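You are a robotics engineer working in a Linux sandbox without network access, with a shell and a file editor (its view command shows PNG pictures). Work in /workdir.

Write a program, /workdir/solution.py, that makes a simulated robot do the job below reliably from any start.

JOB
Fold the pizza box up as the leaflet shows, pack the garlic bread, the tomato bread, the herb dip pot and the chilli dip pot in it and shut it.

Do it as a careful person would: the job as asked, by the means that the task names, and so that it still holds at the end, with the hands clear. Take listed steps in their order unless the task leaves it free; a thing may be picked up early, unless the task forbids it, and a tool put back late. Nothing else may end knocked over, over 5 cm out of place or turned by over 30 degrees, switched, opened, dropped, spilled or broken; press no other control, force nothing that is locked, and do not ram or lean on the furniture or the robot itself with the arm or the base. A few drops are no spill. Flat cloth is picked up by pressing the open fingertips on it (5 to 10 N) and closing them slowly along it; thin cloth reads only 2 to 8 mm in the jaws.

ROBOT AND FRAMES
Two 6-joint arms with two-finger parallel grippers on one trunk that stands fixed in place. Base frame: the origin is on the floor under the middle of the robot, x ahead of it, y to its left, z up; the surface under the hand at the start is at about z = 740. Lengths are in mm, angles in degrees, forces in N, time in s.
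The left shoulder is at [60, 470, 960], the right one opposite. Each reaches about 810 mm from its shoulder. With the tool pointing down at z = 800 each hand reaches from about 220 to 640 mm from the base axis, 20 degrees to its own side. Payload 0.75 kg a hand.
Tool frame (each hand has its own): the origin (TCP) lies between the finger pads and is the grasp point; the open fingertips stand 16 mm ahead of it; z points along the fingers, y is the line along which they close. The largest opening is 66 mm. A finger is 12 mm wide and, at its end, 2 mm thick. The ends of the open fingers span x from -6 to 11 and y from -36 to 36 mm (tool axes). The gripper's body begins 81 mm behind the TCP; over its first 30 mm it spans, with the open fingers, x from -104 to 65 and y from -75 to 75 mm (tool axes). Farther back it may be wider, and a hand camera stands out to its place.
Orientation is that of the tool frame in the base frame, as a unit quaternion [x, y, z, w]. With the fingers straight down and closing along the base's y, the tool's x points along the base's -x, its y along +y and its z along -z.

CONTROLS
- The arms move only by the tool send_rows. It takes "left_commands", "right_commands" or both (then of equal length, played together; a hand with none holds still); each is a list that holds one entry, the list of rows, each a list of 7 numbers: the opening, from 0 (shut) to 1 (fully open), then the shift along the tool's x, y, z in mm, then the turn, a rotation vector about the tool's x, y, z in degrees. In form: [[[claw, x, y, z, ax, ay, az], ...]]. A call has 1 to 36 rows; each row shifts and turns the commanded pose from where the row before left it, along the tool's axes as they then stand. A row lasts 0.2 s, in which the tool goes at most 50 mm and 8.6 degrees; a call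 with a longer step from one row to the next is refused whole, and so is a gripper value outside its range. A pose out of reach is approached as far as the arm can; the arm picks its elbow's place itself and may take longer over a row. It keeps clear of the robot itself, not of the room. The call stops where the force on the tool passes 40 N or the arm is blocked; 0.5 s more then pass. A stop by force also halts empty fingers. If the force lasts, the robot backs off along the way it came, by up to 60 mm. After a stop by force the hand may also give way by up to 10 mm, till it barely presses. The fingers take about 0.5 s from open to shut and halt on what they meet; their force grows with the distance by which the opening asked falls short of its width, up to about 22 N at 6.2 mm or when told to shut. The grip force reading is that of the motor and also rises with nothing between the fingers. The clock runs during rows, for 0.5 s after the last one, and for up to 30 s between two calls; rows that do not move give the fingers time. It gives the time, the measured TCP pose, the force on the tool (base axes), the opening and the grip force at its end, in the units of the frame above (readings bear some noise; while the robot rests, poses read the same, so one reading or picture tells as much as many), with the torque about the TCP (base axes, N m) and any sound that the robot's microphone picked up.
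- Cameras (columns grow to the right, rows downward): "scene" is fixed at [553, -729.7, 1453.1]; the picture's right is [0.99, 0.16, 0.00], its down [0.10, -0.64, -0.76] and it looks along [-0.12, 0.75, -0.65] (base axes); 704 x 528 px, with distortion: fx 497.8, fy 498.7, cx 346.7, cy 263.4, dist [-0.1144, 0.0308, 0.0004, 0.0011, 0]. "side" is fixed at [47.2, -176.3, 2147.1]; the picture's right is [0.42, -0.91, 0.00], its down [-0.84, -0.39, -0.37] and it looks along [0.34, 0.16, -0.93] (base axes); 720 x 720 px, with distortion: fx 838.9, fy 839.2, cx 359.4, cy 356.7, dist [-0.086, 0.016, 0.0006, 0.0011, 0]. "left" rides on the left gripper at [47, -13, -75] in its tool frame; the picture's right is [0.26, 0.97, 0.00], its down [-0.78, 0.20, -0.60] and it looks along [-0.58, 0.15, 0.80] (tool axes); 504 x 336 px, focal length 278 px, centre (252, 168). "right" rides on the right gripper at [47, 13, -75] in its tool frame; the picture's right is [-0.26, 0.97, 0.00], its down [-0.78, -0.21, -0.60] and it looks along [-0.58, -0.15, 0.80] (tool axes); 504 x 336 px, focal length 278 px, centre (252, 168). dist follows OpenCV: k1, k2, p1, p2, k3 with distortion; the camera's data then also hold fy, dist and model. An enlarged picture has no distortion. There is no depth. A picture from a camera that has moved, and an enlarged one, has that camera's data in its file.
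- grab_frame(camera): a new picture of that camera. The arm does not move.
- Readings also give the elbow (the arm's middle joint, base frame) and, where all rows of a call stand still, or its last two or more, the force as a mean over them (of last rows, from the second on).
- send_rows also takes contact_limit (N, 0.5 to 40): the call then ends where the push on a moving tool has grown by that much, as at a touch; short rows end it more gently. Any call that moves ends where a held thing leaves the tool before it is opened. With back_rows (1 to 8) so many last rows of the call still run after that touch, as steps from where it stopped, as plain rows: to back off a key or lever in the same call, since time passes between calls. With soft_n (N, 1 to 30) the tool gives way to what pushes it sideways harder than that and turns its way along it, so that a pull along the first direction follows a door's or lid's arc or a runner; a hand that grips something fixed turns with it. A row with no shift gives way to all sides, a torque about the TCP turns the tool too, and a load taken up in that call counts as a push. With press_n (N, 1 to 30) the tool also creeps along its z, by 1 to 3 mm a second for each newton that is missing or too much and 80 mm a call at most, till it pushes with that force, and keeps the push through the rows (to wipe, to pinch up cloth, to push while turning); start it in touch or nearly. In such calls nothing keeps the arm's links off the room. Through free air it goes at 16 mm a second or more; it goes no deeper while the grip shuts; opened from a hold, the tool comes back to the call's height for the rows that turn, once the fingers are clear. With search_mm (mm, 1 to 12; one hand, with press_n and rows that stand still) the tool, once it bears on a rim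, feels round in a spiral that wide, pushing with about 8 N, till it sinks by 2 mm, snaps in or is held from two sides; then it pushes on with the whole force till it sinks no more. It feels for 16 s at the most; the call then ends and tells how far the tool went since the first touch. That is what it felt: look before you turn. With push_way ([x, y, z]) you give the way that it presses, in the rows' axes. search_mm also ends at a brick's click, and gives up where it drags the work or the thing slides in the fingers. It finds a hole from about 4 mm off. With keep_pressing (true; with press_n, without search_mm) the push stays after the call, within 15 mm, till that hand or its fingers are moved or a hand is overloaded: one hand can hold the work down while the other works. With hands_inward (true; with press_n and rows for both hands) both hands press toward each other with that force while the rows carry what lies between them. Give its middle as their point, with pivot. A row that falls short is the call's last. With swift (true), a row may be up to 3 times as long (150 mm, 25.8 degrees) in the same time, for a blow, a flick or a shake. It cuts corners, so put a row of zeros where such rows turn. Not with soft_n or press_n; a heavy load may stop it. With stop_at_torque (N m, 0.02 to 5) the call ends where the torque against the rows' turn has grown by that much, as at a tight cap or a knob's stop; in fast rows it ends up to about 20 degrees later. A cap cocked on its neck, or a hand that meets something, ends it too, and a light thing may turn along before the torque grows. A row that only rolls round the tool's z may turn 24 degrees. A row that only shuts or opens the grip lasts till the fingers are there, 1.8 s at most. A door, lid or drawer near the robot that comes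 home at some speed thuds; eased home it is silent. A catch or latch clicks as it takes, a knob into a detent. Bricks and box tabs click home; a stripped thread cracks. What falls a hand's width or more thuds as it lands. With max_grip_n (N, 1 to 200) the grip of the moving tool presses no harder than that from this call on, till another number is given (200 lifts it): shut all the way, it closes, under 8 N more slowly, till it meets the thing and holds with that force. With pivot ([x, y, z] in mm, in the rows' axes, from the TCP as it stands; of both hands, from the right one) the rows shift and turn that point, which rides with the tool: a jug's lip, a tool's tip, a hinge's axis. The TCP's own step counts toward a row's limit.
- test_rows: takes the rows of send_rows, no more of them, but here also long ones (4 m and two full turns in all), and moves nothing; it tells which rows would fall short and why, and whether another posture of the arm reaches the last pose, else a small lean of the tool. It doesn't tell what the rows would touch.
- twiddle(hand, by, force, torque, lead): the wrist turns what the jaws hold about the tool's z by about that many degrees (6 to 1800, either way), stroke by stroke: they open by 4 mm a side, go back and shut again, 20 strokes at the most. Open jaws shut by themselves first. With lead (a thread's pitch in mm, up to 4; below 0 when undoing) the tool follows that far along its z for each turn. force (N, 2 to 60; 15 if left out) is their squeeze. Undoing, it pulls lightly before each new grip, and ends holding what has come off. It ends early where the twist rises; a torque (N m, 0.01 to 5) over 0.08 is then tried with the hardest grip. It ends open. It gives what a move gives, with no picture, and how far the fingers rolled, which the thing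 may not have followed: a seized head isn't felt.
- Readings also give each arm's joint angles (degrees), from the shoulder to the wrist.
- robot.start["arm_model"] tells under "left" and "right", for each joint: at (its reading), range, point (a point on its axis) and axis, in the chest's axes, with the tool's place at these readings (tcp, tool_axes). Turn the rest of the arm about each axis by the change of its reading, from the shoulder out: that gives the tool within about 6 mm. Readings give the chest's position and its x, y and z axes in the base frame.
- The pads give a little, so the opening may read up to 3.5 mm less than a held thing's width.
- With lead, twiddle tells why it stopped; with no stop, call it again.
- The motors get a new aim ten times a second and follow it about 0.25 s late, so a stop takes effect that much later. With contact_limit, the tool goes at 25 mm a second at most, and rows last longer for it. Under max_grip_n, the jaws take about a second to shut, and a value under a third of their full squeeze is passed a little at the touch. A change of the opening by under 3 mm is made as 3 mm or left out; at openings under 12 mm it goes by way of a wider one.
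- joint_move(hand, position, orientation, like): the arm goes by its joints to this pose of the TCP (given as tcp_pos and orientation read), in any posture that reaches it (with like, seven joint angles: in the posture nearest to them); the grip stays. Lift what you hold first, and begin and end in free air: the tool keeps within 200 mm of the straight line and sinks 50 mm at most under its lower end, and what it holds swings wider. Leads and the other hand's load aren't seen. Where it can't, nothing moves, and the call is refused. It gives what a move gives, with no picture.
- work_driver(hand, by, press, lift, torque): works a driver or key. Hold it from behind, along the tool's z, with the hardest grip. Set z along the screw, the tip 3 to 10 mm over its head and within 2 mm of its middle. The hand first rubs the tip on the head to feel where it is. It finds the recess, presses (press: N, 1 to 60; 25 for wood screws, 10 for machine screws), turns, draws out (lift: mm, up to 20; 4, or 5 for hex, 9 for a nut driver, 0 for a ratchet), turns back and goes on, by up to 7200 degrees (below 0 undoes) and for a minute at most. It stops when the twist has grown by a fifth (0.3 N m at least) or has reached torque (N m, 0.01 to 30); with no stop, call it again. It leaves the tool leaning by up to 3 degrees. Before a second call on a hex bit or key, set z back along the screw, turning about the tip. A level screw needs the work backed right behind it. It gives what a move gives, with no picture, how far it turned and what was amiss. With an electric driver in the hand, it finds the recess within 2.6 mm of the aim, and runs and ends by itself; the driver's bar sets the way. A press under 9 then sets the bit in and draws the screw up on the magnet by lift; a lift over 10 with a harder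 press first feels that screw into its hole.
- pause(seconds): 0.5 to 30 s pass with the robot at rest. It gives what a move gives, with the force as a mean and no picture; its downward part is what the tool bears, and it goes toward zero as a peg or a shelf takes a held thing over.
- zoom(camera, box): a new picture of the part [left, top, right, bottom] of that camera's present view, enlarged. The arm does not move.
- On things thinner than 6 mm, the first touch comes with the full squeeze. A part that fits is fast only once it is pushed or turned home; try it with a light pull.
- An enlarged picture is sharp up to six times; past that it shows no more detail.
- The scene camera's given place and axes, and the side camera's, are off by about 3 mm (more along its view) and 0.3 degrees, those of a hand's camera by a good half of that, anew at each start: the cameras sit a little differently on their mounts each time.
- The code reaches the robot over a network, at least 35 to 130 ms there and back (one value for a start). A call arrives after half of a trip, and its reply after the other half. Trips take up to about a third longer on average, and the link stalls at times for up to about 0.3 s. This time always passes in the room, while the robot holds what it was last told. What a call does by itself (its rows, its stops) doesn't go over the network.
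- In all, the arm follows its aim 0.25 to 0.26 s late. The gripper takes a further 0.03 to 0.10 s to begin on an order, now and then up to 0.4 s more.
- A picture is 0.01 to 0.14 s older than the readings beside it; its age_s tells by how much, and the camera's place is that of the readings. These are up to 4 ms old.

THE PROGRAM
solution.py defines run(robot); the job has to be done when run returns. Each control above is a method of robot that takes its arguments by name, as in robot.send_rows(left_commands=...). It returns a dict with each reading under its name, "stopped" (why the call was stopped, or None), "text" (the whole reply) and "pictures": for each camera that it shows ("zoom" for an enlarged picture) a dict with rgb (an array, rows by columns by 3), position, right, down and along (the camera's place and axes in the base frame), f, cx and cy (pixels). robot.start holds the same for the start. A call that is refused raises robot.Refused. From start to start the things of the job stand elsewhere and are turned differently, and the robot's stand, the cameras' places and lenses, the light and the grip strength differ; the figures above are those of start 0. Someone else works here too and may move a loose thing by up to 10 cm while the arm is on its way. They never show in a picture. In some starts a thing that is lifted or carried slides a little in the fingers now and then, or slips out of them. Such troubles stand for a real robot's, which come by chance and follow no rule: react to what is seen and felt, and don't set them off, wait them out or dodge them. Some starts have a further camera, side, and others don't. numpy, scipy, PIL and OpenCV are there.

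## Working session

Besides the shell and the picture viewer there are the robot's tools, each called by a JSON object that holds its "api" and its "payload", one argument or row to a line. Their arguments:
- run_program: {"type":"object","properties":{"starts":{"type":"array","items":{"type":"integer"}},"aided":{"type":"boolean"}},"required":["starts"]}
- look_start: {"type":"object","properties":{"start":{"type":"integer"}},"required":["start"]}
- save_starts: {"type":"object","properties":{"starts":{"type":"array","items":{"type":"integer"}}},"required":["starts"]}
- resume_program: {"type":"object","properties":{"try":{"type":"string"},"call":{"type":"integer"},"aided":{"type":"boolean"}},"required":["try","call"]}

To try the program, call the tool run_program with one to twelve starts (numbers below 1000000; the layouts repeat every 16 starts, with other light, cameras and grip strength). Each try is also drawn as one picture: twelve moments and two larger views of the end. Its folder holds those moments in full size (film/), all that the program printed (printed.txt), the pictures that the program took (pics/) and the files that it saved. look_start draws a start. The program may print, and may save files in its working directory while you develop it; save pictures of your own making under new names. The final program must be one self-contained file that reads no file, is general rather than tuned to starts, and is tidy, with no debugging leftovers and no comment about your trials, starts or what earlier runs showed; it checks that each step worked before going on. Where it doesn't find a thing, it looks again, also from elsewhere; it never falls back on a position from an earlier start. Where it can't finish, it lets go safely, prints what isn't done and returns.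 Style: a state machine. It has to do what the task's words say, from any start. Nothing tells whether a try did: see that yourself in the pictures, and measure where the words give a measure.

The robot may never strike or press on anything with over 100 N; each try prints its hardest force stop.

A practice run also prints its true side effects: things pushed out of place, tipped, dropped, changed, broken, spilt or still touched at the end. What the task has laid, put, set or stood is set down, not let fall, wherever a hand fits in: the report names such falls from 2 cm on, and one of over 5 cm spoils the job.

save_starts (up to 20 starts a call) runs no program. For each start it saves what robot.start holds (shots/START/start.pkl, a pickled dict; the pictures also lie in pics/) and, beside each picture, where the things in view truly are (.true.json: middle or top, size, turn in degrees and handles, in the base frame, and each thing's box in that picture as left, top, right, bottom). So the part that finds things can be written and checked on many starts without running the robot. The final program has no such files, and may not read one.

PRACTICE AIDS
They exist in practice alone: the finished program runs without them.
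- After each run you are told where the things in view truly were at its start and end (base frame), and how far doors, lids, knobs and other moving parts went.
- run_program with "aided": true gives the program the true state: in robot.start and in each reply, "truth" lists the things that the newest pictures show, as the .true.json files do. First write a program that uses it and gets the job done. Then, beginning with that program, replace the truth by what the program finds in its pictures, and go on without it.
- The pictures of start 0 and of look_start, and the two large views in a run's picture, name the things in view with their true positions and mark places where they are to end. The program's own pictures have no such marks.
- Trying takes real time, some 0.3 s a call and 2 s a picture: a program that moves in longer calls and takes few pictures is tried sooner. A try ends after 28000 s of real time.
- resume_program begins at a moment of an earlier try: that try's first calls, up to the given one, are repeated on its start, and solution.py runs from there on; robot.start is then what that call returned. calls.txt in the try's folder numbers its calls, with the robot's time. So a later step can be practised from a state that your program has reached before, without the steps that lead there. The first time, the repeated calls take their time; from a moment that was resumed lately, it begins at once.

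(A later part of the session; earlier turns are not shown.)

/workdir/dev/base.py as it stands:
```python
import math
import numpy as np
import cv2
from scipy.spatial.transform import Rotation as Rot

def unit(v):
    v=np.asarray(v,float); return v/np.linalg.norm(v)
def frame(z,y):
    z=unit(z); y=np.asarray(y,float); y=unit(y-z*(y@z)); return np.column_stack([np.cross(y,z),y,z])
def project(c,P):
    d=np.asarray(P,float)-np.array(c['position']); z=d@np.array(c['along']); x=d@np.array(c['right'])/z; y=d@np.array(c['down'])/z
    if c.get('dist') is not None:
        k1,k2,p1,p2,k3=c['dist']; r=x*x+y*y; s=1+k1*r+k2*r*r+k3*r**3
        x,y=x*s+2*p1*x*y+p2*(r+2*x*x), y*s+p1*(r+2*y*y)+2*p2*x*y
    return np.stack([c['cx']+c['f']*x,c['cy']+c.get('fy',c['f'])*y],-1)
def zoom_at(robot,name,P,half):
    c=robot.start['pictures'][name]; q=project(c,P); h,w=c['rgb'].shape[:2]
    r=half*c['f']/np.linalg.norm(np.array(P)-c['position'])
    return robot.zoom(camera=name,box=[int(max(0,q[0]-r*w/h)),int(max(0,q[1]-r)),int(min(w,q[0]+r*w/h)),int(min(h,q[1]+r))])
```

```bash
cd /workdir; cat exp/lib.py
```

```text
class Fr:
    def __init__(s, O, B): s.O, s.B = O, B; s.U, s.V = B[:,0], B[:,1]
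    def P(s, u, v, z): return s.O + s.B @ vec(u, v, z)
    def D(s, u, v, z): return s.B @ vec(u, v, z)
    def __iter__(s): return iter((s.O, s.B))
def axes(housing, lean=None):
    """fingers down, the housing toward a level direction; the wrist leans by a vector of degrees"""
    R = tool_axes(-Z, np.cross(Z, housing))
    if lean is not None and np.linalg.norm(lean) > 0: R = turn(np.cross(Z, lean), np.linalg.norm(lean)) @ R
    return R
def hold(arm, f, u, v, R, P=15, gap=50):
    arm.swing_to(f.P(u, v, 70), R, gap)
    arm.move(At(f.P(u, v, 8)), At(f.P(u, v, 3), step=3), At(push=-P * Z))
def leave(arm, up=70):
    arm.move(At(push=NO_PUSH), At(arm.pose_at(arm.aim)[0] + Z * up))
def raise_wall(job, arm, f, hinge, out, L, R, end, N=7, gap=66, r_end=34, dbg=True):
    off = -np.sign(R[:,1] @ out) * R[:,1] * (gap / 2 + .5)
    def pt(r, a): return hinge + out * (r * cos(a) + 1.5 * sin(a)) + Z * (r * sin(a) - 1.5 * cos(a))
    arm.swing_to(pt(L + 5, 0) + off + 60 * Z, R, gap)
    arm.move(At(pt(L + 5, 0) + off + 6 * Z), At(pt(L + 5, 0) + off, step=3), At(push=-3 * Z))
    show(arm, 'down', f)
    arm.move(At(pt(L, 0) + off, step=3), At(push=-1 * Z - N * out))
    show(arm, 'edge', f)
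    way = []
    for a in np.arange(10, end + 1, 10):
        k = np.clip((a - 30) / 40, 0, 1)
        way.append(At(pt(L + (r_end - L) * k, a) + off, push=-N * (1 - k) * (out * cos(a) + Z * sin(a))))
    arm.move(*way)
    look(job.rig, hinge, 130, 'side'); show(arm, f'at{end}', f)
    arm.move(At(pt(r_end + 5, end - 25) + off), At(pt(r_end + 5, end - 45) + off), At(pt(r_end + 50, end - 45) + off))
    look(job.rig, hinge, 130, 'side'); show(arm, 'off', f)
def pry(job, arm, edge, out, R, roll=40, N=11, P=18, swing=2.0, tilt=2.2):
    ax = np.cross(out, Z)
    R = turn(ax, -tilt) @ R
    p0 = edge - out * 30 + Z * (1.9 + 5.5 * abs(R[2, 0]))
    arm.swing_to(p0 + 60 * Z, R, 66)
    arm.move(At(p0 + 6 * Z)); arm.settle()
    arm.move(At(p0, step=4), At(push=-P * Z)); m = arm.read('wrist_torque') @ ax
    arm.grip(46, rows=1, max_grip_n=N)
    w = float(arm.read('gripper_width')); piv = p0 - out * w / 2
    o = [f"pry M{m:.2f} -> M{arm.read('wrist_torque') @ ax:.2f} w{w} f{arm.read('finger_force')} F{arm.read('contact_force')[2]:.0f}"]
    for a0, a1 in ((0, roll / 2), (roll / 2, roll)):
        arm.move(*[At(piv + turn(ax, a) @ (p0 - piv), turn(ax, a) @ R) for a in np.linspace(a0, a1, 4)[1:]], swing=swing)
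        o.append(f"| w{arm.read('gripper_width')} f{arm.read('finger_force')} F{arm.read('contact_force')[2]:.0f}")
    print(*o)
    arm.move(At(push=-8*Z), At(gap=66, rows=2), max_grip_n=200)
    p, R = arm.pose_at(arm.aim)
    arm.move(At(push=NO_PUSH), At(p - R[:, 2] * 25 + 30 * Z))
def push_over(job, arm, f, hinge, out, L, R, start, end, gap=66, r_end=32):
    off = -np.sign(R[:,1] @ out) * R[:,1] * (gap / 2 + .5)
    def pt(r, a, t=1.5): return hinge + out * (r * cos(a) + t * sin(a)) + Z * (r * sin(a) - t * cos(a))
    sink = min(14, L * sin(start) - 5)
    arm.swing_to(pt(L + 10, start) + off + 50 * Z, R, gap)
    way = [At(pt(L, start) + 10 * out + off - sink * Z), At(pt(L, start) + off - sink * Z)]
    for a in np.linspace(start, 80, 6)[1:]:
        way.append(At(pt(L - 3, a) + off - sink * Z))
    for a in np.linspace(90, end, 8):
        way.append(At(pt(r_end, a, 1.5 + 2 * max(0, -cos(a))) + off))
    arm.move(*way)
    look(job.rig, hinge, 130, 'side'); show(arm, f'at{end}', f)
    arm.move(*[At(pt(r_end + 3, a) + off) for a in np.linspace(end, 70, 6)[1:]], At(pt(r_end + 50, 75) + off))
    f = Fr(*look(job.rig, hinge, 130, 'side')); show(arm, 'off', f)
    return f
def ease(arm, q):
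    """how much room a posture has, in degrees"""
    if q is None: return -1
    d = np.degrees(q)
    return min((d - np.degrees(LOW)).min(), (np.degrees(HIGH) - d).min(), d[4] - 5, (d[2] - 25) * 0.8, 25)
def choose(arm, options, poses):
    """options: (cost, R); poses(R) -> list of (p, R)"""
    best = None
    for cost, R in options:
        q, room = None, 99
        for p, A in poses(R):
            q = arm.solve(p, A, q); room = min(room, ease(arm, q))
            if q is None: break
        if room > 0 and (best is None or room - cost > best[0]): best = (room - cost, R, cost, room)
    if best is None: raise Trouble('no posture')
    return best[1]
def across(out, leans=(0, 8, 16, 24, 32)):
    ax = np.cross(out, Z)
    return [(0.6 * abs(l), turn(out, l) @ axes(s * ax)) for s in (1, -1) for l in sorted(set(leans) | {-x for x in leans})]
class Nut:
    def __init__(s, arm, anchor, out, P=22, top=42):
        s.arm, s.a, s.out, s.ax, s.P = arm, anchor, out, np.cross(out, Z), P
        s.R = choose(arm, across(out), lambda R: [s.pose(f, w, R) for f, w in ((-3, 66), (top / 2, 60), (top, 55), (top, 5))])
        s.a = anchor + Z * 5.5 * abs(s.R[2, 0])
        print('lean', np.degrees(np.arcsin(s.R[2, 0])).round(), 'q', np.degrees(arm.solve(*s.pose(0, 66))))
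    def pose(s, f, w, R=None):
        T = turn(s.ax, f)
        return s.a + T @ s.out * w / 2, T @ (s.R if R is None else R)
    def w(s): return float(s.arm.read('gripper_width'))
    def st(s):
        a = s.arm; p, R = a.pose(); tip = p - np.sign(R[:, 1] @ s.out) * R[:, 1] * s.w() / 2 - s.a
        return f"w{s.w():.0f} f{a.read('finger_force'):.0f} M{a.read('wrist_torque') @ s.ax:.2f} F({a.read('contact_force') @ s.out:.0f},{a.read('contact_force')[2]:.0f}) tip({tip @ s.out:.1f},{tip[2]:.1f})"
def ang(rig, P, key):
    look(rig, P, 110, 'side'); t = rig.tr['pizza box ' + key]; b = rig.tr['pizza box']
    return f"A={t['now']} @{b['centre'][0]:.0f},{b['centre'][1]:.0f},{b['yaw']:.0f}"
def anyway(arm, p, leans=(0, 8, 16, 24, 32), spins=range(0, 360, 30), cost=lambda h: 0):
    back = unit((arm.shoulder - p) * [1, 1, 0])
    return [(0.6 * l + cost(turn(Z, s) @ X), axes(turn(Z, s) @ X, l * back)) for s in spins for l in leans]
def drag(job, f, g, P=8):
    rig = job.rig; spots = {job.left: vec(0, 50, 3), job.right: vec(0, -235, 3)}; Rs = {}
    w = rotvec(g.B @ f.B.T)
    for a, s in spots.items():
        Rs[a] = choose(a, across(f.U), lambda R: [(f.P(*s), R), (g.P(*s), from_rotvec(w) @ R)])
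    rig.play({a: a.sweep(a.solve(f.P(*s) + 60 * Z, Rs[a]), 40) for a, s in spots.items()})
    rig.play({a: a.line([At(f.P(*s) + 6 * Z), At(f.P(*s), step=4), At(push=-P * Z)]) for a, s in spots.items()})
    n = int(max(np.linalg.norm(g.P(*s) - f.P(*s)) for s in spots.values()) / 6) + 2
    rig.play({a: a.line([At(g.P(*s), from_rotvec(w) @ Rs[a], rows=n)]) for a, s in spots.items()})
    for a in spots: show(a, 'dragged', g)
    rig.play({a: a.line([At(push=NO_PUSH), At(g.P(*s) + 60 * Z)]) for a, s in spots.items()})
def pry2(arm, hinge, out, L, N=12, top=44, log=None):
    n = Nut(arm, hinge - out * (62 - L), out, top=top)
    p, R = n.pose(-2.6, 66)
    arm.swing_to(p + 60 * Z, R, 66); arm.move(At(p + 6 * Z)); arm.settle()
    arm.move(At(p, step=4), At(push=-n.P * Z)); o = [n.st()]
    arm.grip(0, max_grip_n=N); o.append(n.st())
    for fi in (2, 8, 18, 30, top):
        arm.move(At(*n.pose(fi, n.w()))); o.append(f"w{n.w():.0f}")
    print(*o, n.st(), log and log(), sep=' | ')
    arm.move(At(gap=66, push=-8 * Z, rows=3), max_grip_n=200)
    p, R = arm.pose_at(arm.aim)
    arm.move(At(push=NO_PUSH), At(p + 12 * out + 20 * Z), At(p + 12 * out + 60 * Z))
def over(arm, hinge, out, L, start, end, log=None, F=4, depth=12):
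    def pt(a):
        r = L * cos(a) * out + L * sin(a) * Z - depth * Z if a <= 90 else (L - depth) * (cos(a) * out + sin(a) * Z) + 3 * (sin(a) * out - cos(a) * Z)
        return hinge + vec(r[0], r[1], max(r[2], 2)) - 33.5 * out
    def force(a): return F * a / 180 * (-sin(a) * out + cos(a) * Z) - 3 * np.clip((80 - a) / 30, 0, 1) * (cos(a) * out + sin(a) * Z)
    R = choose(arm, across(out), lambda R: [(pt(start) + 10 * out, R), (pt(90), R), (pt(end), R)])
    arm.swing_to(pt(start) + 8 * out + 60 * Z, R, 66); arm.move(At(pt(start) + 8 * out)); arm.settle()
    arm.move(At(pt(start), step=4), At(push=force(start)))
    last = start
    for stop in (60, 90, 120, 150, end):
        arm.move(*[At(pt(a), push=force(a)) for a in np.linspace(last, stop, 5)[1:]]); last = stop
        d = arm.pose()[0] - pt(stop); Fm = arm.read('contact_force')
        print(stop, f"miss({d @ out:.0f},{d[2]:.0f}) F({Fm @ out:.0f},{Fm[2]:.0f})", log and log())
    arm.move(At(push=-15 * Z, rows=3)); print('pressed', log and log())
    arm.move(At(push=NO_PUSH), *[At(pt(a)) for a in np.linspace(end, 90, 5)[1:]], At(pt(90) + 15 * out + 40 * Z)); print('off', log and log())
def clamp(arm, hinge, out, L, start, top, log=None, deep=26, back=0, place=None, during=None):
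    ax = np.cross(out, Z)
    def edge(a): return hinge + out * (L * cos(a) + 1.5 * sin(a)) + Z * (L * sin(a) - 1.5 * cos(a))
    d = min(deep, edge(start)[2] - hinge[2] - 6.5)
    def w(a): return d * cos(a) / sin(a) + 3 / sin(a)
    def mid(a): return edge(a) - out * w(a) / 2 - d * Z
    def rolled(a, R): return hinge + turn(ax, a) @ (mid(90) - hinge), turn(ax, a) @ R
    R = choose(arm, across(out), lambda R: [(mid(start) + 60 * Z, R), (mid(start), R), rolled(0, R), rolled(top / 2, R), rolled(top, R)])
    arm.swing_to(mid(start) + 60 * Z, R, min(66, w(start) + 22)); arm.move(At(mid(start))); arm.settle(1.5)
    st = lambda: f"w{arm.read('gripper_width'):.1f} f{arm.read('finger_force'):.0f} M{arm.read('wrist_torque') @ ax:.2f} F({arm.read('contact_force') @ out:.0f},{arm.read('contact_force')[2]:.0f}) {log and log()}"
    arm.grip(0, max_grip_n=200)
    arm.move(*[At(mid(a), push=-3 * Z) for a in np.linspace(start, 90, 8)[1:]])
    if top:
        arm.move(*[At(*rolled(a, R)) for a in np.linspace(0, top, 9)[1:]]); print('  roll', st())
        if during: during(lambda a: At(*rolled(a, R)))
        arm.move(*[At(*rolled(a, R)) for a in np.linspace(top, back, 7)[1:]])
    if place:
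        f, g = place; p, R = arm.pose_at(arm.aim); T = g.B @ f.B.T
        arm.move(At(g.O + T @ (p - f.O), T @ R, push=NO_PUSH), step=10)
    arm.move(At(gap=40, push=NO_PUSH, rows=3)); arm.shift(50 * Z); print('  off', log and log())
def leaning(out, tilts=(0, 10, 20), leans=(0, 8, 16, 24, 32)):
    ax = np.cross(out, Z)
    return [(c + 0.5 * abs(t), turn(ax, t) @ R) for c, R in across(out, leans) for t in tilts]
def ear(arm, f, su, sv, wall, log, r=40, start=0, end_gap=13, cost=lambda R: 0):
    out, fw = su * f.U, sv * f.V
    a = out * cos(wall) + Z * sin(wall); n = -out * sin(wall) + Z * cos(wall)
    H = f.P(su * 91.5, sv * 93.5, 1.5) + 39 * a
    def at(b, gap, R):
        e = fw * cos(b) + n * sin(b); m = -fw * sin(b) + n * cos(b)
        K = H + r * e - (1.5 + 6 * max(cos(b), 0) + 9 * max(sin(b), 0)) * m
        y = R[:, 1] * np.sign(R[:, 1] @ out)
        return At(K + 14 * R[:, 2] + y * gap / 2, R, gap, push=m * max(b, 0) / 70)
    plan = [(start - 18, 30), (0, 30), (20, 40), (40, 55), (60, 66), (80, 66), (100, 66), (120, 62), (135, 54), (150, 40)]
    R = choose(arm, [(c + cost(R), R) for c, R in leaning(out)], lambda R: [at(b, g, R)[:2] for b, g in plan])
    s = at(*plan[0], R)
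    arm.swing_to(s.p + 50 * Z, R, 30); arm.move(s); arm.settle(1.5)
    arm.move(*[at(b, g, R) for b, g in plan[1:7]], step=10); o = [f'lean {R[:,2] @ f.B * 57}', log()]
    arm.move(*[at(b, g, R) for b, g in plan[7:]], step=10); o.append(log())
    last = f.P(su * 91.5, sv * 93.5, 1.5) - fw * r - R[:, 2] * 25 - out * 4
    arm.move(At(last, gap=end_gap, push=NO_PUSH, rows=4), At(rows=2)); o += [f"w{arm.read('gripper_width')} f{arm.read('finger_force')}", log()]
    arm.move(At(last - out * 12, gap=60, rows=3), At(last - out * 12 + 60 * Z)); print(*o, 'off', log(), sep=' | ')
def hold2(arm, f, u, v, P=20, away=None):
    p = f.P(u, v, 3)
    hold(arm, f, u, v, choose(arm, [(c + (0 if away is None else 20 * (R[:, 0] @ away > 0)), R) for c, R in across(f.U)], lambda R: [(p, R)]), P=P, gap=50)
def two(rig, P, *keys):
    look(rig, P, 80, 'side'); b = rig.tr['pizza box']
    return '/'.join(str(rig.tr['pizza box ' + k]['now']) if 'pizza box ' + k in rig.tr else '?' for k in keys) + f" @{b['centre'][0]:.0f},{b['centre'][1]:.0f},{b['yaw']:.0f}"
def chain(a, psi, r, t=0):
    """(v, z) of a point on the inner wall, t off its middle plane to the outer side"""
    m = (a + psi) / 2
    return vec(96.3 + 47.7 * cos(a) + 7 * cos(m) + r * cos(psi) + t * sin(psi), 1.5 + 47.7 * sin(a) + 7 * sin(m) + r * sin(psi) - t * cos(psi))
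def front(rig, f):
    look(rig, f.P(0, 110, 30), 110, 'side'); T = rig.tr; b = T['pizza box']
    g = lambda k: f"{T['pizza box ' + k]['now']:.0f}" if 'pizza box ' + k in T else '?'
    return f"FW {g('front wall')} {g('wall top')} {g('inner wall')} ears {g('right front ear')} {g('left front ear')} sides {g('right side')} {g('left side')} @{b['centre'][0]:.0f},{b['centre'][1]:.0f},{b['yaw']:.0f}"
def hold_base(arm, f, P=18):
    p = f.P(0, -55, 4.5)
    hold(arm, f, 0, -55, choose(arm, [(0.3 * abs(t), turn(f.V, t) @ axes(-f.V, -l * f.V)) for l in (25, 32) for t in (0, -10, -20)], lambda R: [(p, R), (p + 70 * Z, R)]), P=P, gap=12)
def nudge(arm, f, s, v, log, to=97):
    out = s * f.U; h = f.P(s * 91.5, v, 1.5)
    def pt(a): return h + out * (48 * cos(a) + 1.5) + Z * 34 - out * 20
    R = choose(arm, across(out), lambda R: [(pt(55), R), (pt(to), R), (pt(55) + 50 * Z, R)])
    arm.swing_to(pt(55) + 50 * Z, R, 40); arm.move(At(pt(55)), At(pt(to), step=6)); a = log()
    arm.move(At(pt(60), step=1.5)); arm.shift(50 * Z); print('nudged', a, '->', log())
def roll_over(L, f, log, fw=87):
    rig = L.rig; log()
    a0=rig.tr['pizza box front wall']['now']; ps0=a0+rig.tr['pizza box wall top']['now']+rig.tr['pizza box inner wall']['now']
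    R=choose(L,across(f.V),lambda R:[(f.P(0,150,80),R),(f.P(0,90,20),R)])
    R=turn(f.U,-15)@R; y=R[:,1]*np.sign(R[:,1]@f.V)
    def st(a,ps,gap=None,F=0,dv=0):
        if ps<=105: e=chain(a,ps,47.7,1.5)+vec(6+dv,-12)
        else: e=chain(a,ps,33,2.5)+vec(2*sin(ps),0)
        if gap is None: gap=min(66,(98.5-e[0])/(y@f.V))
        return At(f.P(0,*e)+y*gap/2,R,gap,push=F*(-sin(ps)*f.V+cos(ps)*Z))
    L.swing_to(st(a0,ps0,50,0,10).p+50*Z,R,50); L.move(st(a0,ps0,50,0,10))
    for way in ([(a0,ps0,50),(65,85,50,1),(78,105,50,1),(80,120,60,2),(82,135,66,2),(fw-3,150,66,2)],[(fw-2,165,66,3),(fw,180,60,4)],[(fw,195,48,4),(fw,210,None,5)],[(90,225,None,5),(90,240,None,5)],[(90,255,None,4)]):
        stop=L.move(*[st(*x) for x in way],step=6); print(way[-1],L.pose()[0]@f.B-st(*way[-1]).p@f.B,L.read('gripper_width'),L.read('finger_force'),L.read('contact_force')@f.B,log())
        if stop: return
    L.move(At(f.P(0,93,20),turn(f.U,15)@R,0,NO_PUSH,rows=4),At(rows=3)); print('squeeze',L.read('gripper_width'),log())
    L.grip(40,3); L.shift(70*Z); print('off',log())
def ang(rig, P, key):
    for cam, half in (('side', 110), ('scene', 90), ('scene', 40)):
        snap(rig, P, half, cam)
        if 'pizza box ' + key in rig.tr and 'pizza box' in rig.tr:
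            t, b = rig.tr['pizza box ' + key], rig.tr['pizza box']
            return f"A={t['now']} @{b['centre'][0]:.0f},{b['centre'][1]:.0f},{b['yaw']:.0f}"
    return '?'

def now(rig, key, default): return rig.tr.get('pizza box ' + key, {'now': default})['now']
def raise_front(job, f, log):
    rig = job.rig; L, Rt = job.left, job.right
    pry2(L,f.P(0,151,3),f.V,47.7); print('rest',log()); f=Fr(*true_frame(rig))
    psi=now(rig,'wall top',6)+now(rig,'inner wall',13)
    hold_base(Rt,f)
    e=chain(0,psi,47.7,1.5); d=e[1]-8; w=d*cos(psi)/sin(psi)+3/sin(psi)
    def mid(a,ps,w): e=chain(a,ps,47.7,1.5); return f.P(0,e[0]-w/2,e[1]-d)
    R=choose(L,across(f.V),lambda R:[(mid(0,psi,w),R),(mid(90,100,4),R)])
    L.swing_to(mid(0,psi,w)+60*Z,R,min(66,w+20)); L.move(At(mid(0,psi,w))); L.settle(1.5); L.grip(0)
    L.move(*[At(mid(*x)) for x in ((20,45,10),(45,70,6),(70,90,3),(88,105,3))],step=6); rig.call('pause',seconds=5); print(log())
    L.move(At(mid(65,80,3)),step=8); L.grip(66,3); L.shift(40*Z); print('off',log())
    return f
def _swing(self, p, R, gap=None):
    if self.solve(p, R) is None: raise Trouble(f'cannot reach {p}')
    p0, R0 = self.pose_at(self.aim); lift = lambda a: vec(a[0], a[1], max(a[2], TABLE + 105))
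    path = self.line([At(lift(p0), push=NO_PUSH)]) if p0[2] < TABLE + 104 else []
    q0 = path[-1][0] if path else self.aim
    keep = self.aim; self.aim = q0; q = self.solve(lift(p), R); mid = self.sweep(q, gap)
    P = np.array([self.pose_at(x[0])[0] for x in mid])
    if P[:, 2].min() < TABLE + 90 or np.abs(q - q0)[3:5].max() > 1.5: print('  swing', np.degrees(q0), np.degrees(q), P.min(0), P.max(0))
    self.aim = q; g0 = self.gap; self.gap = g0 if gap is None else gap; end = self.line([At(p, push=NO_PUSH)]); self.aim, self.gap = keep, g0
    self.trim = np.zeros(6)
    return self.rig.play({self: path + mid + end})
Arm.swing_to = _swing
def ear2(arm, f, su, sv, log, r=44, end=152, wall=84, z=14):
    out, fw = su * f.U, sv * f.V; axis = np.cross(fw, -out)
    H = f.P(su * (91.5 + 30 * cos(wall)), sv * 93.5, 30)
    def at(b, flip, lean, gap=None, up=0):
        T = turn(axis, b); R = turn(f.U, lean) @ T @ axes(flip * fw)
        g = 6 + 30 * abs(sin(lean) * sin(b)); m = T @ -out
        return At(H + T @ fw * r + m * (g - 3) / 2 * 0.5 + R[:, 2] * (30 - z) + up * Z, R, gap or g, push=m * b / 100)
    flip, lean = choose(arm, [(0.6 * abs(l) + 8 * (fl > 0 and sv < 0), (fl, l)) for fl in (1, -1) for l in (0, -8, -16, -24, -30, 8, 16)], lambda o: [at(b, *o)[:2] for b in range(0, 161, 20)])
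    s = at(0, flip, lean, 24); arm.swing_to(s.p + 60 * Z, s.R, 24); arm.move(s); arm.settle(1.5); arm.move(at(0, flip, lean)._replace(rows=2))
    o = [f'flip {flip} lean {lean}']
    for a, b in ((0, 40), (40, 100), (100, end)):
        arm.move(*[at(x, flip, lean) for x in np.linspace(a, b, 6)[1:]]); o.append(log())
    arm.rig.call('pause', seconds=7)
    arm.move(*[at(x, flip, lean) for x in np.linspace(end, 90, 5)[1:]], at(90, flip, lean, 24)._replace(rows=2, push=NO_PUSH), at(90, flip, lean, 24, 60)._replace(push=NO_PUSH))
    print(*o, 'off', log(), sep=' | ')
def roll_over(L, f, log, fw=80, limit=22):
    rig = L.rig; log()
    a0=now(rig,'front wall',50); ps0=a0+now(rig,'wall top',9)+now(rig,'inner wall',15)
    R=choose(L,across(f.V),lambda R:[(f.P(0,150,80),R),(f.P(0,90,20),R)])
    R=turn(f.U,-15)@R; y=R[:,1]*np.sign(R[:,1]@f.V)
    def st(a,ps,gap=None,F=0,dv=0):
        if ps<=105: e=chain(a,ps,47.7,1.5)+vec(9+dv,-12)
        else: e=chain(a,ps,33,2.5)+vec(4*max(sin(ps),0)+3*np.clip((230-ps)/40,0,1),0)
        if gap is None: gap=min(66,(98.5+25*cos(a)-e[0])/(y@f.V))
        return At(f.P(0,*e)+y*gap/2,R,gap,push=F*(-sin(ps)*f.V+cos(ps)*Z))
    L.swing_to(st(a0,ps0,50,0,10).p+50*Z,R,50); L.move(st(a0,ps0,50,0,10))
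    for way in ([(a0,ps0,50),(65,85,50,1),(75,105,50,1),(fw,120,60,2),(fw,135,66,2),(fw,150,66,2)],[(fw,165,66,3),(fw,180,66,4)],[(fw,195,56,4)],[(fw,210,None,5)],[(fw+3,225,None,5)],[(88,240,None,5)],[(90,255,None,4)]):
        stop=L.move(*[st(*x) for x in way],step=6); print(way[-1],L.pose()[0]@f.B-st(*way[-1]).p@f.B,L.read('gripper_width'),L.read('finger_force'),L.read('contact_force')@f.B,log())
        if stop or L.read('contact_force')[2]>limit: return
    L.move(At(f.P(0,93,20),turn(f.U,15)@R,0,NO_PUSH,rows=4),At(rows=3)); print('squeeze',L.read('gripper_width'),log())
    L.grip(40,3); L.shift(70*Z); print('off',log())
def roll_in(L, f, log, fw=80, r0=33, r1=33, last=240):
    rig = L.rig; log()
    a0=now(rig,'front wall',50); ps0=a0+now(rig,'wall top',9)+now(rig,'inner wall',15)
    R=choose(L,across(f.V),lambda R:[(f.P(0,150,80),R),(f.P(0,90,20),R)])
    R0=R; R=turn(f.U,-15)@R; y=R[:,1]*np.sign(R[:,1]@f.V)
    def st(a,ps,gap=None,F=0,dv=0):
        if ps<=105: e=chain(a,ps,47.7,1.5)+vec(9+dv,-12)
        else: e=chain(a,ps,np.interp(ps,[180,240],[r0,r1]),2.5)+vec(4*max(sin(ps),0)+3*np.clip((230-ps)/40,0,1),0)
        if gap is None: gap=min(66,(98.5+25*cos(a)-e[0])/(y@f.V))
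        return At(f.P(0,*e)+y*gap/2,R,gap,push=F*(-sin(ps)*f.V+cos(ps)*Z))
    L.swing_to(st(a0,ps0,50,0,10).p+50*Z,R,50); L.move(st(a0,ps0,50,0,10))
    way=[(a0,ps0,50),(65,85,50,1),(75,105,50,1),(fw,120,60,2),(fw,135,66,2),(fw,150,66,2),(fw,165,66,3),(fw,180,66,4),(fw,195,56,4),(fw,210,None,5),(fw+3,225,None,5),(88,last,None,5)]
    L.move(*[st(*x) for x in way],step=6); print(log())
    return R0
def lidlog(rig, f, P=None):
    T={}
    look(rig, f.P(0,-150,60) if P is None else P, 200, 'side'); T.update(rig.tr)
    g = lambda k: f"{T['pizza box ' + k]['now']:.0f}" if 'pizza box ' + k in T else '?'
    b = T.get('pizza box')
    return f"BW {g('back wall')} lid {g('lid')} flap {g('lid flap')} wings {g('right lid wing')} {g('left lid wing')} " + (f"@{b['centre'][0]:.0f},{b['centre'][1]:.0f},{b['yaw']:.0f} t{b['tilt']}" if b else '')
def carry(L, f, g):
    T = g.B @ f.B.T
    R = choose(L, across(f.V), lambda R: [(f.P(0,93,25),R),(g.P(0,93,25),T@R)])
    L.swing_to(f.P(0,93,80),R,40); L.move(At(f.P(0,93,25))); L.grip(0,max_grip_n=200)
    L.move(At(g.P(0,93,25),T@R),step=10); L.settle(); L.grip(40,3); L.shift(60*Z)
def lidpt(b, l, s, d=0):
    """(v,z) of a point s along the lid and d to its inner side"""
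    t=b+l
    return vec(-96.5-48*cos(b)-s*cos(t)+d*sin(t), 1.5+48*sin(b)+s*sin(t)+d*cos(t))
def split(t): b=min(90,0.56*t); return b,t-b
def lidlog(rig, f, P=None):
    T={}
    for cam,P,h in (('scene',f.P(0,-120,80),170),('side',f.P(0,-120,80),150)):
        snap(rig,P,h,cam); T.update(rig.tr)
    rig.tr=T
    g = lambda k: f"{T['pizza box ' + k]['now']:.0f}" if 'pizza box ' + k in T else '?'
    b = T.get('pizza box')
    return f"BW {g('back wall')} lid {g('lid')} flap {g('lid flap')} wings {g('right lid wing')} {g('left lid wing')} sides {g('right side')} {g('left side')} " + (f"@{b['centre'][0]:.0f},{b['centre'][1]:.0f},{b['yaw']:.0f} t{b['tilt']}" if b else '')
_inv=inverse
def inverse(shoulder,p,R,like):
    q=_inv(shoulder,p,R,like)
    if q is not None and q[4]<0 and like[4]>0.2:
        q=q.copy(); q[4]=-q[4]; q[3]-=math.pi*np.sign(q[3]); q[5]+=math.pi; q[5]+=2*math.pi*round((like[5]-q[5])/(2*math.pi))
    return q
def lidlog(rig, f, P=None):
    T={}
    for cam,P,h in (('scene',f.P(0,-60,80),170),('side',f.P(0,-60,80),170)):
        snap(rig,P,h,cam); T.update(rig.tr)
    rig.tr=T
    g = lambda k: f"{T['pizza box ' + k]['now']:.0f}" if 'pizza box ' + k in T else '?'
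    b = T.get('pizza box'); bw=g('back wall')
    if bw=='?' and 'pizza box lid' in T:
        t=T['pizza box lid']; d=vec(*t['centre'])-vec(*t['pivot']); bw=f"~{np.degrees(math.atan2(d[2],-d@f.V))%360-t['now']:.0f}"
    return f"BW {bw} lid {g('lid')} flap {g('lid flap')} wings {g('right lid wing')} {g('left lid wing')} ears {g('right back ear')} {g('left back ear')} " + (f"@{b['centre'][0]:.0f},{b['centre'][1]:.0f},{b['yaw']:.0f} t{b['tilt']}" if b else '')
def press_over(arm, hinge, out, end, log, r=31, hold=8):
    def pt(a): return hinge + r * (cos(a) * out + sin(a) * Z) + 2.5 * (sin(a) * out - cos(a) * Z) - 25.5 * out
    def force(a): return max(a - 80, 0) * 0.16 * (-sin(a) * out + cos(a) * Z)
    R = choose(arm, across(out), lambda R: [(pt(60) + 40 * Z, R), (pt(90), R), (pt(end), R)])
    arm.swing_to(pt(60) + 50 * Z, R, 50); arm.move(At(pt(60)))
    arm.move(*[At(pt(a), push=force(a)) for a in np.linspace(80, end, 10)], step=6)
    d = arm.pose()[0] - pt(end); print(f"  over miss({d @ out:.0f},{d[2]:.0f}) F({arm.read('contact_force') @ out:.0f},{arm.read('contact_force')[2]:.0f})", log())
    arm.rig.call('pause', seconds=hold)
    arm.move(*[At(pt(a), push=force(a) / 2) for a in np.linspace(end, 70, 8)[1:]], At(pt(60), push=NO_PUSH), At(pt(60) + 50 * Z)); print('  off', log())
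def step6(job, f, log):
    rig=job.rig; L,Rt=job.left,job.right
    p=f.P(0,-60,3.5)
    hold(L,f,0,-60,choose(L,[(c,turn(f.U,-38)@R) for c,R in across(f.V,(0,8))],lambda R:[(p,R),(p+70*Z,R)]),P=20,gap=0)
    pry2(Rt,f.P(0,-327.5,3),-f.V,38.3); print(log()); f=Fr(*true_frame(rig))
    a0=now(rig,'lid flap',20)
    def at(b,l,ps,R,r=29,T=0): return At(f.P(0,*(lidpt(b,l,183)+r*vec(-cos(ps),sin(ps)))),turn(f.U,90-ps)@R,push=T*f.D(0,-cos(b+l),sin(b+l)))
    R=choose(Rt,across(f.V),lambda R:[at(*x,R)[:2] for x in ((0,0,65),(40,5,70),(82,10,80),(0,0,90),(0,0,122))])
    e=f.P(0,-327.5-38.3*cos(a0),1.5+38.3*sin(a0)); A=turn(f.U,25)@R
    s=e+A[:,2]*9+f.V*3
    Rt.swing_to(s-50*A[:,2],A,24); Rt.move(At(s)); Rt.settle(1.5); Rt.grip(0,max_grip_n=200); print('w',Rt.read('gripper_width'))
    Rt.move(at(0,0,65,R)); print(log())
    for x,T in (((20,3,66),2),((40,5,70),5),((62,8,75),9),((82,10,82),12)):
        Rt.move(at(*x,R,T=T),step=12)
    print('up',Rt.read('gripper_width'),Rt.read('contact_force')@f.B,log())
    for x,T in (((62,8,78),0),((40,6,80),0),((20,4,85),-2),((0,0,90),-2)):
        Rt.move(at(*x,R,T=T),step=12)
    Rt.move(At(push=-6*Z)); print('back',Rt.read('gripper_width'),log())
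    leave(L); print('left off',log())
    p=f.P(0,-160,3)
    L.move(At(f.P(0,-160,70)),At(p+6*Z),At(p,step=3),At(push=-18*Z)); print('held',log())
    Rt.move(*[at(0,0,ps,R)._replace(push=-4*Z) for ps in np.linspace(90,122,5)[1:]]); rig.call('pause',seconds=8); print('flap',log())
    Rt.move(at(0,0,105,R),at(0,0,80,R)); Rt.move(At(gap=40,push=NO_PUSH,rows=3)); Rt.shift(50*Z); print('off',log())
    return Fr(*true_frame(rig))
```

```bash
cd /workdir; for i in 22 24 25 26 27 28; do echo "=== e$i"; cat exp/e$i.py; done; cat dev/mos.py dev/z.sh dev/lay.py; ls runs | tail -12; ls pics | head
```

```text
=== e22
def run(robot):
    job=load(robot,'037','in'); rig=job.rig; L,Rt=job.left,job.right
    f=Fr(*look(rig,job.origin,150,'side')); log=lambda: front(rig,f)
    R=choose(L,across(f.V),lambda R:[(f.P(0,150,80),R),(f.P(0,90,20),R)])
    def st(tag,A=L): print(tag,A.pose()[0]@f.B-f.O@f.B,L.read('gripper_width'),L.read('finger_force'),A.read('contact_force')@f.B,log())
    L.move(At(f.P(0,81,24),R,34,NO_PUSH,rows=4)); st('low')
    L.move(At(f.P(0,90,24),R,0,rows=6),At(rows=3)); st('squeeze')
    L.grip(0,3,max_grip_n=12); st('loose')
    leave(Rt,75)
    A=axes(f.V,-72*f.V)
    print(np.degrees(Rt.solve(f.P(-55,102,56),A)))
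    Rt.shift(-80*f.V+40*Z); Rt.swing_to(f.P(-55,0,120),A,0); Rt.move(At(f.P(-55,102,72))); Rt.settle(); Rt.move(At(f.P(-55,102,58),step=3)); st('on',Rt); save(job,'on')
    for P in (8,16,24,32):
        Rt.move(At(push=-P*Z,rows=3),At(rows=2)); st(f'p{P}',Rt)
    L.grip(0,3,max_grip_n=200); st('sq',Rt)
    L.grip(14,3); st('14',Rt)
    leave(Rt,20); st('left')
    L.grip(50,3); L.shift(70*Z); print('off',log())
    save(job,'locked')
=== e24
def run(robot):
    job=load(robot,'043','locked'); rig=job.rig; L,Rt=job.left,job.right
    Rt.move(At(Rt.pose_at(Rt.aim)[0]+vec(0,-60,60))); job.home(Rt)
    f=Fr(*look(rig,job.origin,150,'side')); log=lambda: lidlog(rig,f)
    g=Fr(vec(410,140,TABLE),turn(Z,0)); carry(L,f,g); print(log()); f=Fr(*true_frame(rig))
    p=f.P(0,-150,3)
    hold(L,f,0,-150,choose(L,[(0.3*abs(l-40),axes(-f.V,l*f.V)) for l in (35,40,45)],lambda R:[(p,R),(p+70*Z,R)]),P=18,gap=10)
    print(np.degrees(L.aim))
    for name,h,out,Ln in (('flap',(0,-327.5),(0,-1),38.3),('near',(-87,-265),(-1,0),40),('far',(87,-265),(1,0),40)):
        key={'flap':'lid flap','near':'right lid wing','far':'left lid wing'}[name]
        H=lambda: (f.P(*h,1.5),f.D(*out,0))
        print(name); pry2(Rt,f.P(*h,3),H()[1],Ln); print(log()); f=Fr(*true_frame(rig))
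        clamp(Rt,*H(),Ln,now(rig,key,18),30 if name!='flap' else 8,log,deep=22); f=Fr(*true_frame(rig))
        if name!='flap':
            clamp(Rt,*H(),Ln,now(rig,key,38),54,log,deep=24,during=lambda at: rig.call('pause',seconds=9)); f=Fr(*true_frame(rig))
    leave(L); job.home(L,Rt); print(log()); look(rig,f.P(0,-130,0),230,'scene')
    save(job,'wings')
=== e25
def run(robot):
    job=load(robot,'045','wings'); rig=job.rig; L,Rt=job.left,job.right
    f=Fr(*look(rig,job.origin,150,'side')); log=lambda: lidlog(rig,f)
    R=choose(L,across(f.V),lambda R:[(f.P(0,93,25),R)])
    L.swing_to(f.P(0,93,80),R,40); L.move(At(f.P(0,93,25))); L.grip(0,max_grip_n=200); L.move(At(push=-6*Z))
    def fl(t,ph,r=14):
        c=lidpt(*split(t),183); return f.P(0,*(c+r*vec(-cos(ph),sin(ph))))
    R0=choose(Rt,across(f.V,(0,8,16)),lambda R:[(fl(0,60),turn(f.U,30)@R),(fl(70,70),turn(f.U,20)@R),(f.P(0,-96,215),turn(f.U,40)@R),(f.P(0,20,100),turn(f.U,45)@R)])
    A=lambda l: turn(f.U,l)@R0
    Rt.swing_to(fl(0,60,60),A(30),30); Rt.move(At(fl(0,60))); Rt.grip(0)
    Rt.move(*[At(fl(t,60+t/3),A(30-t/3)) for t in range(10,51,10)]); print(log())
    def push(t,s,lean,d=-4):
        Rr=A(lean); y=Rr[:,1]*np.sign(Rr[:,1]@f.V); p=f.P(0,*lidpt(*split(t),s,0))
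        return At(p+Rr[:,2]*20+y*(33-3),Rr,66)
    Rt.move(push(55,183,15)._replace(rows=4)); print(log())
    for t,lean in ((70,25),(85,35),(100,45),(115,50)):
        Rt.move(push(t,183,lean),step=10); print(t,Rt.read('contact_force')@f.B,log())
    save(job,'up')
=== e26
def run(robot):
    job=load(robot,'046','up'); rig=job.rig; L,Rt=job.left,job.right
    f=Fr(*look(rig,job.origin,150,'side')); log=lambda: lidlog(rig,f)
    Rt.move(At(Rt.pose_at(Rt.aim)[0]+vec(0,0,30))); job.home(Rt); print(log())
    R=L.pose_at(L.aim)[1]; A=turn(f.U,-35)@R; y=A[:,1]*np.sign(A[:,1]@f.V)
    L.move(At(f.P(0,98,24)-y*11,A,40,NO_PUSH,rows=5)); L.grip(0,max_grip_n=12); L.move(At(push=-8*Z)); print('L',L.read('gripper_width'),log())
    def at(b,l,s,lean,d=-2,F=0): return At(f.P(0,*lidpt(b,l,s,d)),axes(f.V,-lean*f.V),0,push=F*f.D(0,sin(b+l),cos(b+l)))
    s0=at(4,40,55,72,-10)
    Rt.swing_to(s0.p+f.D(0,-150,20),s0.R,0); Rt.move(s0); print(np.degrees(Rt.aim),log())
    for x in ((15,48,45,70,-2,2),(35,50,30,65,-2,3),(60,48,20,60,-2,4),(80,45,15,55,-2,5),(90,45,15,50,-2,6),(90,55,40,45,-2,5),(90,68,60,45,-2,4)):
        Rt.move(at(*x),step=8); print(x,(Rt.pose()[0]-at(*x).p)@f.B,np.degrees(Rt.aim)[3:],log())
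    save(job,'near')
=== e27
def run(robot):
    job=load(robot,'047','near'); rig=job.rig; L,Rt=job.left,job.right
    f=Fr(vec(418,140,TABLE),turn(Z,-2)); log=lambda: lidlog(rig,f)
    def at(b,l,s,lean,d=-2,F=0,u=-30): return At(f.P(u,*lidpt(b,l,s,d)),axes(f.V,-lean*f.V),0,push=F*f.D(0,sin(b+l),cos(b+l)))
    R=choose(L,across(f.V),lambda R:[(f.P(0,93,25),R)])
    Rt.move(at(90,40,60,55,-15)); Rt.move(at(75,30,115,58,-15)); print(log())
    L.move(At(gap=50,push=NO_PUSH,rows=3),max_grip_n=200); L.shift(60*Z)
    A=turn(f.U,-40)@R
    L.move(At(f.P(0,130,70),A,0)); print(log()); f=Fr(*true_frame(rig)) if 'pizza box' in rig.tr else f
    L.move(At(f.P(0,125,25)),At(f.P(0,101,25)))
    for x in ((85,45,115,58,-2,2),(90,58,118,58,-2,2),(90,72,120,58,-2,2)):
        Rt.move(at(*x),step=8); print(x,(Rt.pose()[0]-at(*x).p)@f.B,log())
    save(job,'ajar')
    L.move(At(f.P(0,125,40)),At(f.P(0,110,75))); L.move(At(f.P(0,86,75),push=-3*f.V),step=4); print('tuck',(L.pose()[0]-f.O)@f.B,log())
    L.move(At(f.P(0,84,62)),step=4); Rt.move(at(90,81,120,58,-2,3),step=4); print('in',(L.pose()[0]-f.O)@f.B,log())
    L.move(At(f.P(0,125,80),push=NO_PUSH)); Rt.move(at(90,90,120,58,-2,10),step=4); print('down',log())
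    rig.call('pause',seconds=8)
    Rt.move(at(90,90,120,58,-40),step=4); print('off',log())
    job.home(L,Rt); print(log())
=== e28
def run(robot):
    job=load(robot,'043','locked'); rig=job.rig; L,Rt=job.left,job.right
    Rt.move(At(Rt.pose_at(Rt.aim)[0]+vec(0,-60,60))); job.home(Rt)
    f=Fr(*look(rig,job.origin,150,'side')); log=lambda: lidlog(rig,f)
    g=Fr(vec(410,140,TABLE),turn(Z,0)); carry(L,f,g); print(log()); f=Fr(*true_frame(rig))
    f=step6(job,f,log); save(job,'six')
    for name,h,out,Ln in (('near',(-87,-265),(-1,0),40),('far',(87,-265),(1,0),40)):
        key={'flap':'lid flap','near':'right lid wing','far':'left lid wing'}[name]
        H=lambda: (f.P(*h,1.5),f.D(*out,0))
        print(name); pry2(Rt,f.P(*h,3),H()[1],Ln); print(log()); f=Fr(*true_frame(rig))
        clamp(Rt,*H(),Ln,now(rig,key,18),30,log,deep=22); f=Fr(*true_frame(rig))
        press_over(Rt,*H(),162,log); f=Fr(*true_frame(rig))
    leave(L); job.home(L,Rt); print(log())
    save(job,'wings')
import sys
from PIL import Image,ImageDraw
# mos.py cols width files...
cols=int(sys.argv[1]); w=int(sys.argv[2]); fs=sys.argv[3:]
ims=[Image.open(f).convert('RGB') for f in fs]
ims=[i.resize((w,int(i.height*w/i.width)),Image.LANCZOS) for i in ims]
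h=max(i.height for i in ims); rows=(len(ims)+cols-1)//cols
o=Image.new('RGB',(w*cols,h*rows))
for k,i in enumerate(ims):
    ImageDraw.Draw(i).text((3,3),fs[k].split('/')[-1],fill=(255,255,0)); o.paste(i,((k%cols)*w,(k//cols)*h))
o.save('/tmp/a.png')
#!/bin/bash
# z.sh cols width first count [pattern]: mosaic of the newest run's pictures
cd /workdir; d=${RUN:-$(ls -d runs/* | tail -1)}
python3 dev/mos.py $1 $2 $(ls $d/pics/*${5:-zoom}*.png | grep -v /000_ | tail -n $3 | head -${4:-99})
import json,glob,pickle,numpy as np,cv2
exec(open('/workdir/src/a_geom.py').read()); exec(open('/workdir/src/b_cam.py').read()); exec(open('/workdir/src/d_blank.py').read())
def truth(n):
    T={}
    for f in glob.glob(f'/workdir/shots/{n}/pics/*.true.json'):
        d=json.load(open(f))
        for t in (d if isinstance(d,list) else d['things']): T.setdefault(t['name'],t)
    return T
if __name__=='__main__':
  ims=[]
  for n in range(16):
    T=truth(n); b=T['pizza box']; O=vec(*b['centre']); B=turn(Z,b['yaw']-180)
    S=pickle.load(open(f'/workdir/shots/{n}/start.pkl','rb'))
    print(n,O[:2],(b['yaw'])%360-180,[(k[:4],np.round((vec(*T[k]['centre'])-O)@B)[:2].tolist()) for k in ('herb dip pot','chilli dip pot','garlic bread','tomato bread') if k in T])
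    v=View(S['pictures']['side'])
    im=np.stack([top_view(v,v.rgb[...,c].astype(np.float32),vec(150,-450),(220,340),3.0,740,0) for c in range(3)],-1)[::-1,::-1].astype(np.uint8).copy()
    for s in (470,-470): cv2.circle(im,(int(340-(s+450)/3),int(220-(60-150)/3)),int(595/3),(255,0,0),1)
    cv2.putText(im,str(n),(5,20),0,0.7,(255,255,0),2); ims.append(im)
  cv2.imwrite('/tmp/a.png',np.vstack([np.hstack(ims[i*4:i*4+4]) for i in range(4)])[...,::-1])
038_start0
039_start0
040_start0
041_start0
042_start0
043_start0
044_start0
045_start0
046_start0
047_start0
048_start0
049_start0
```

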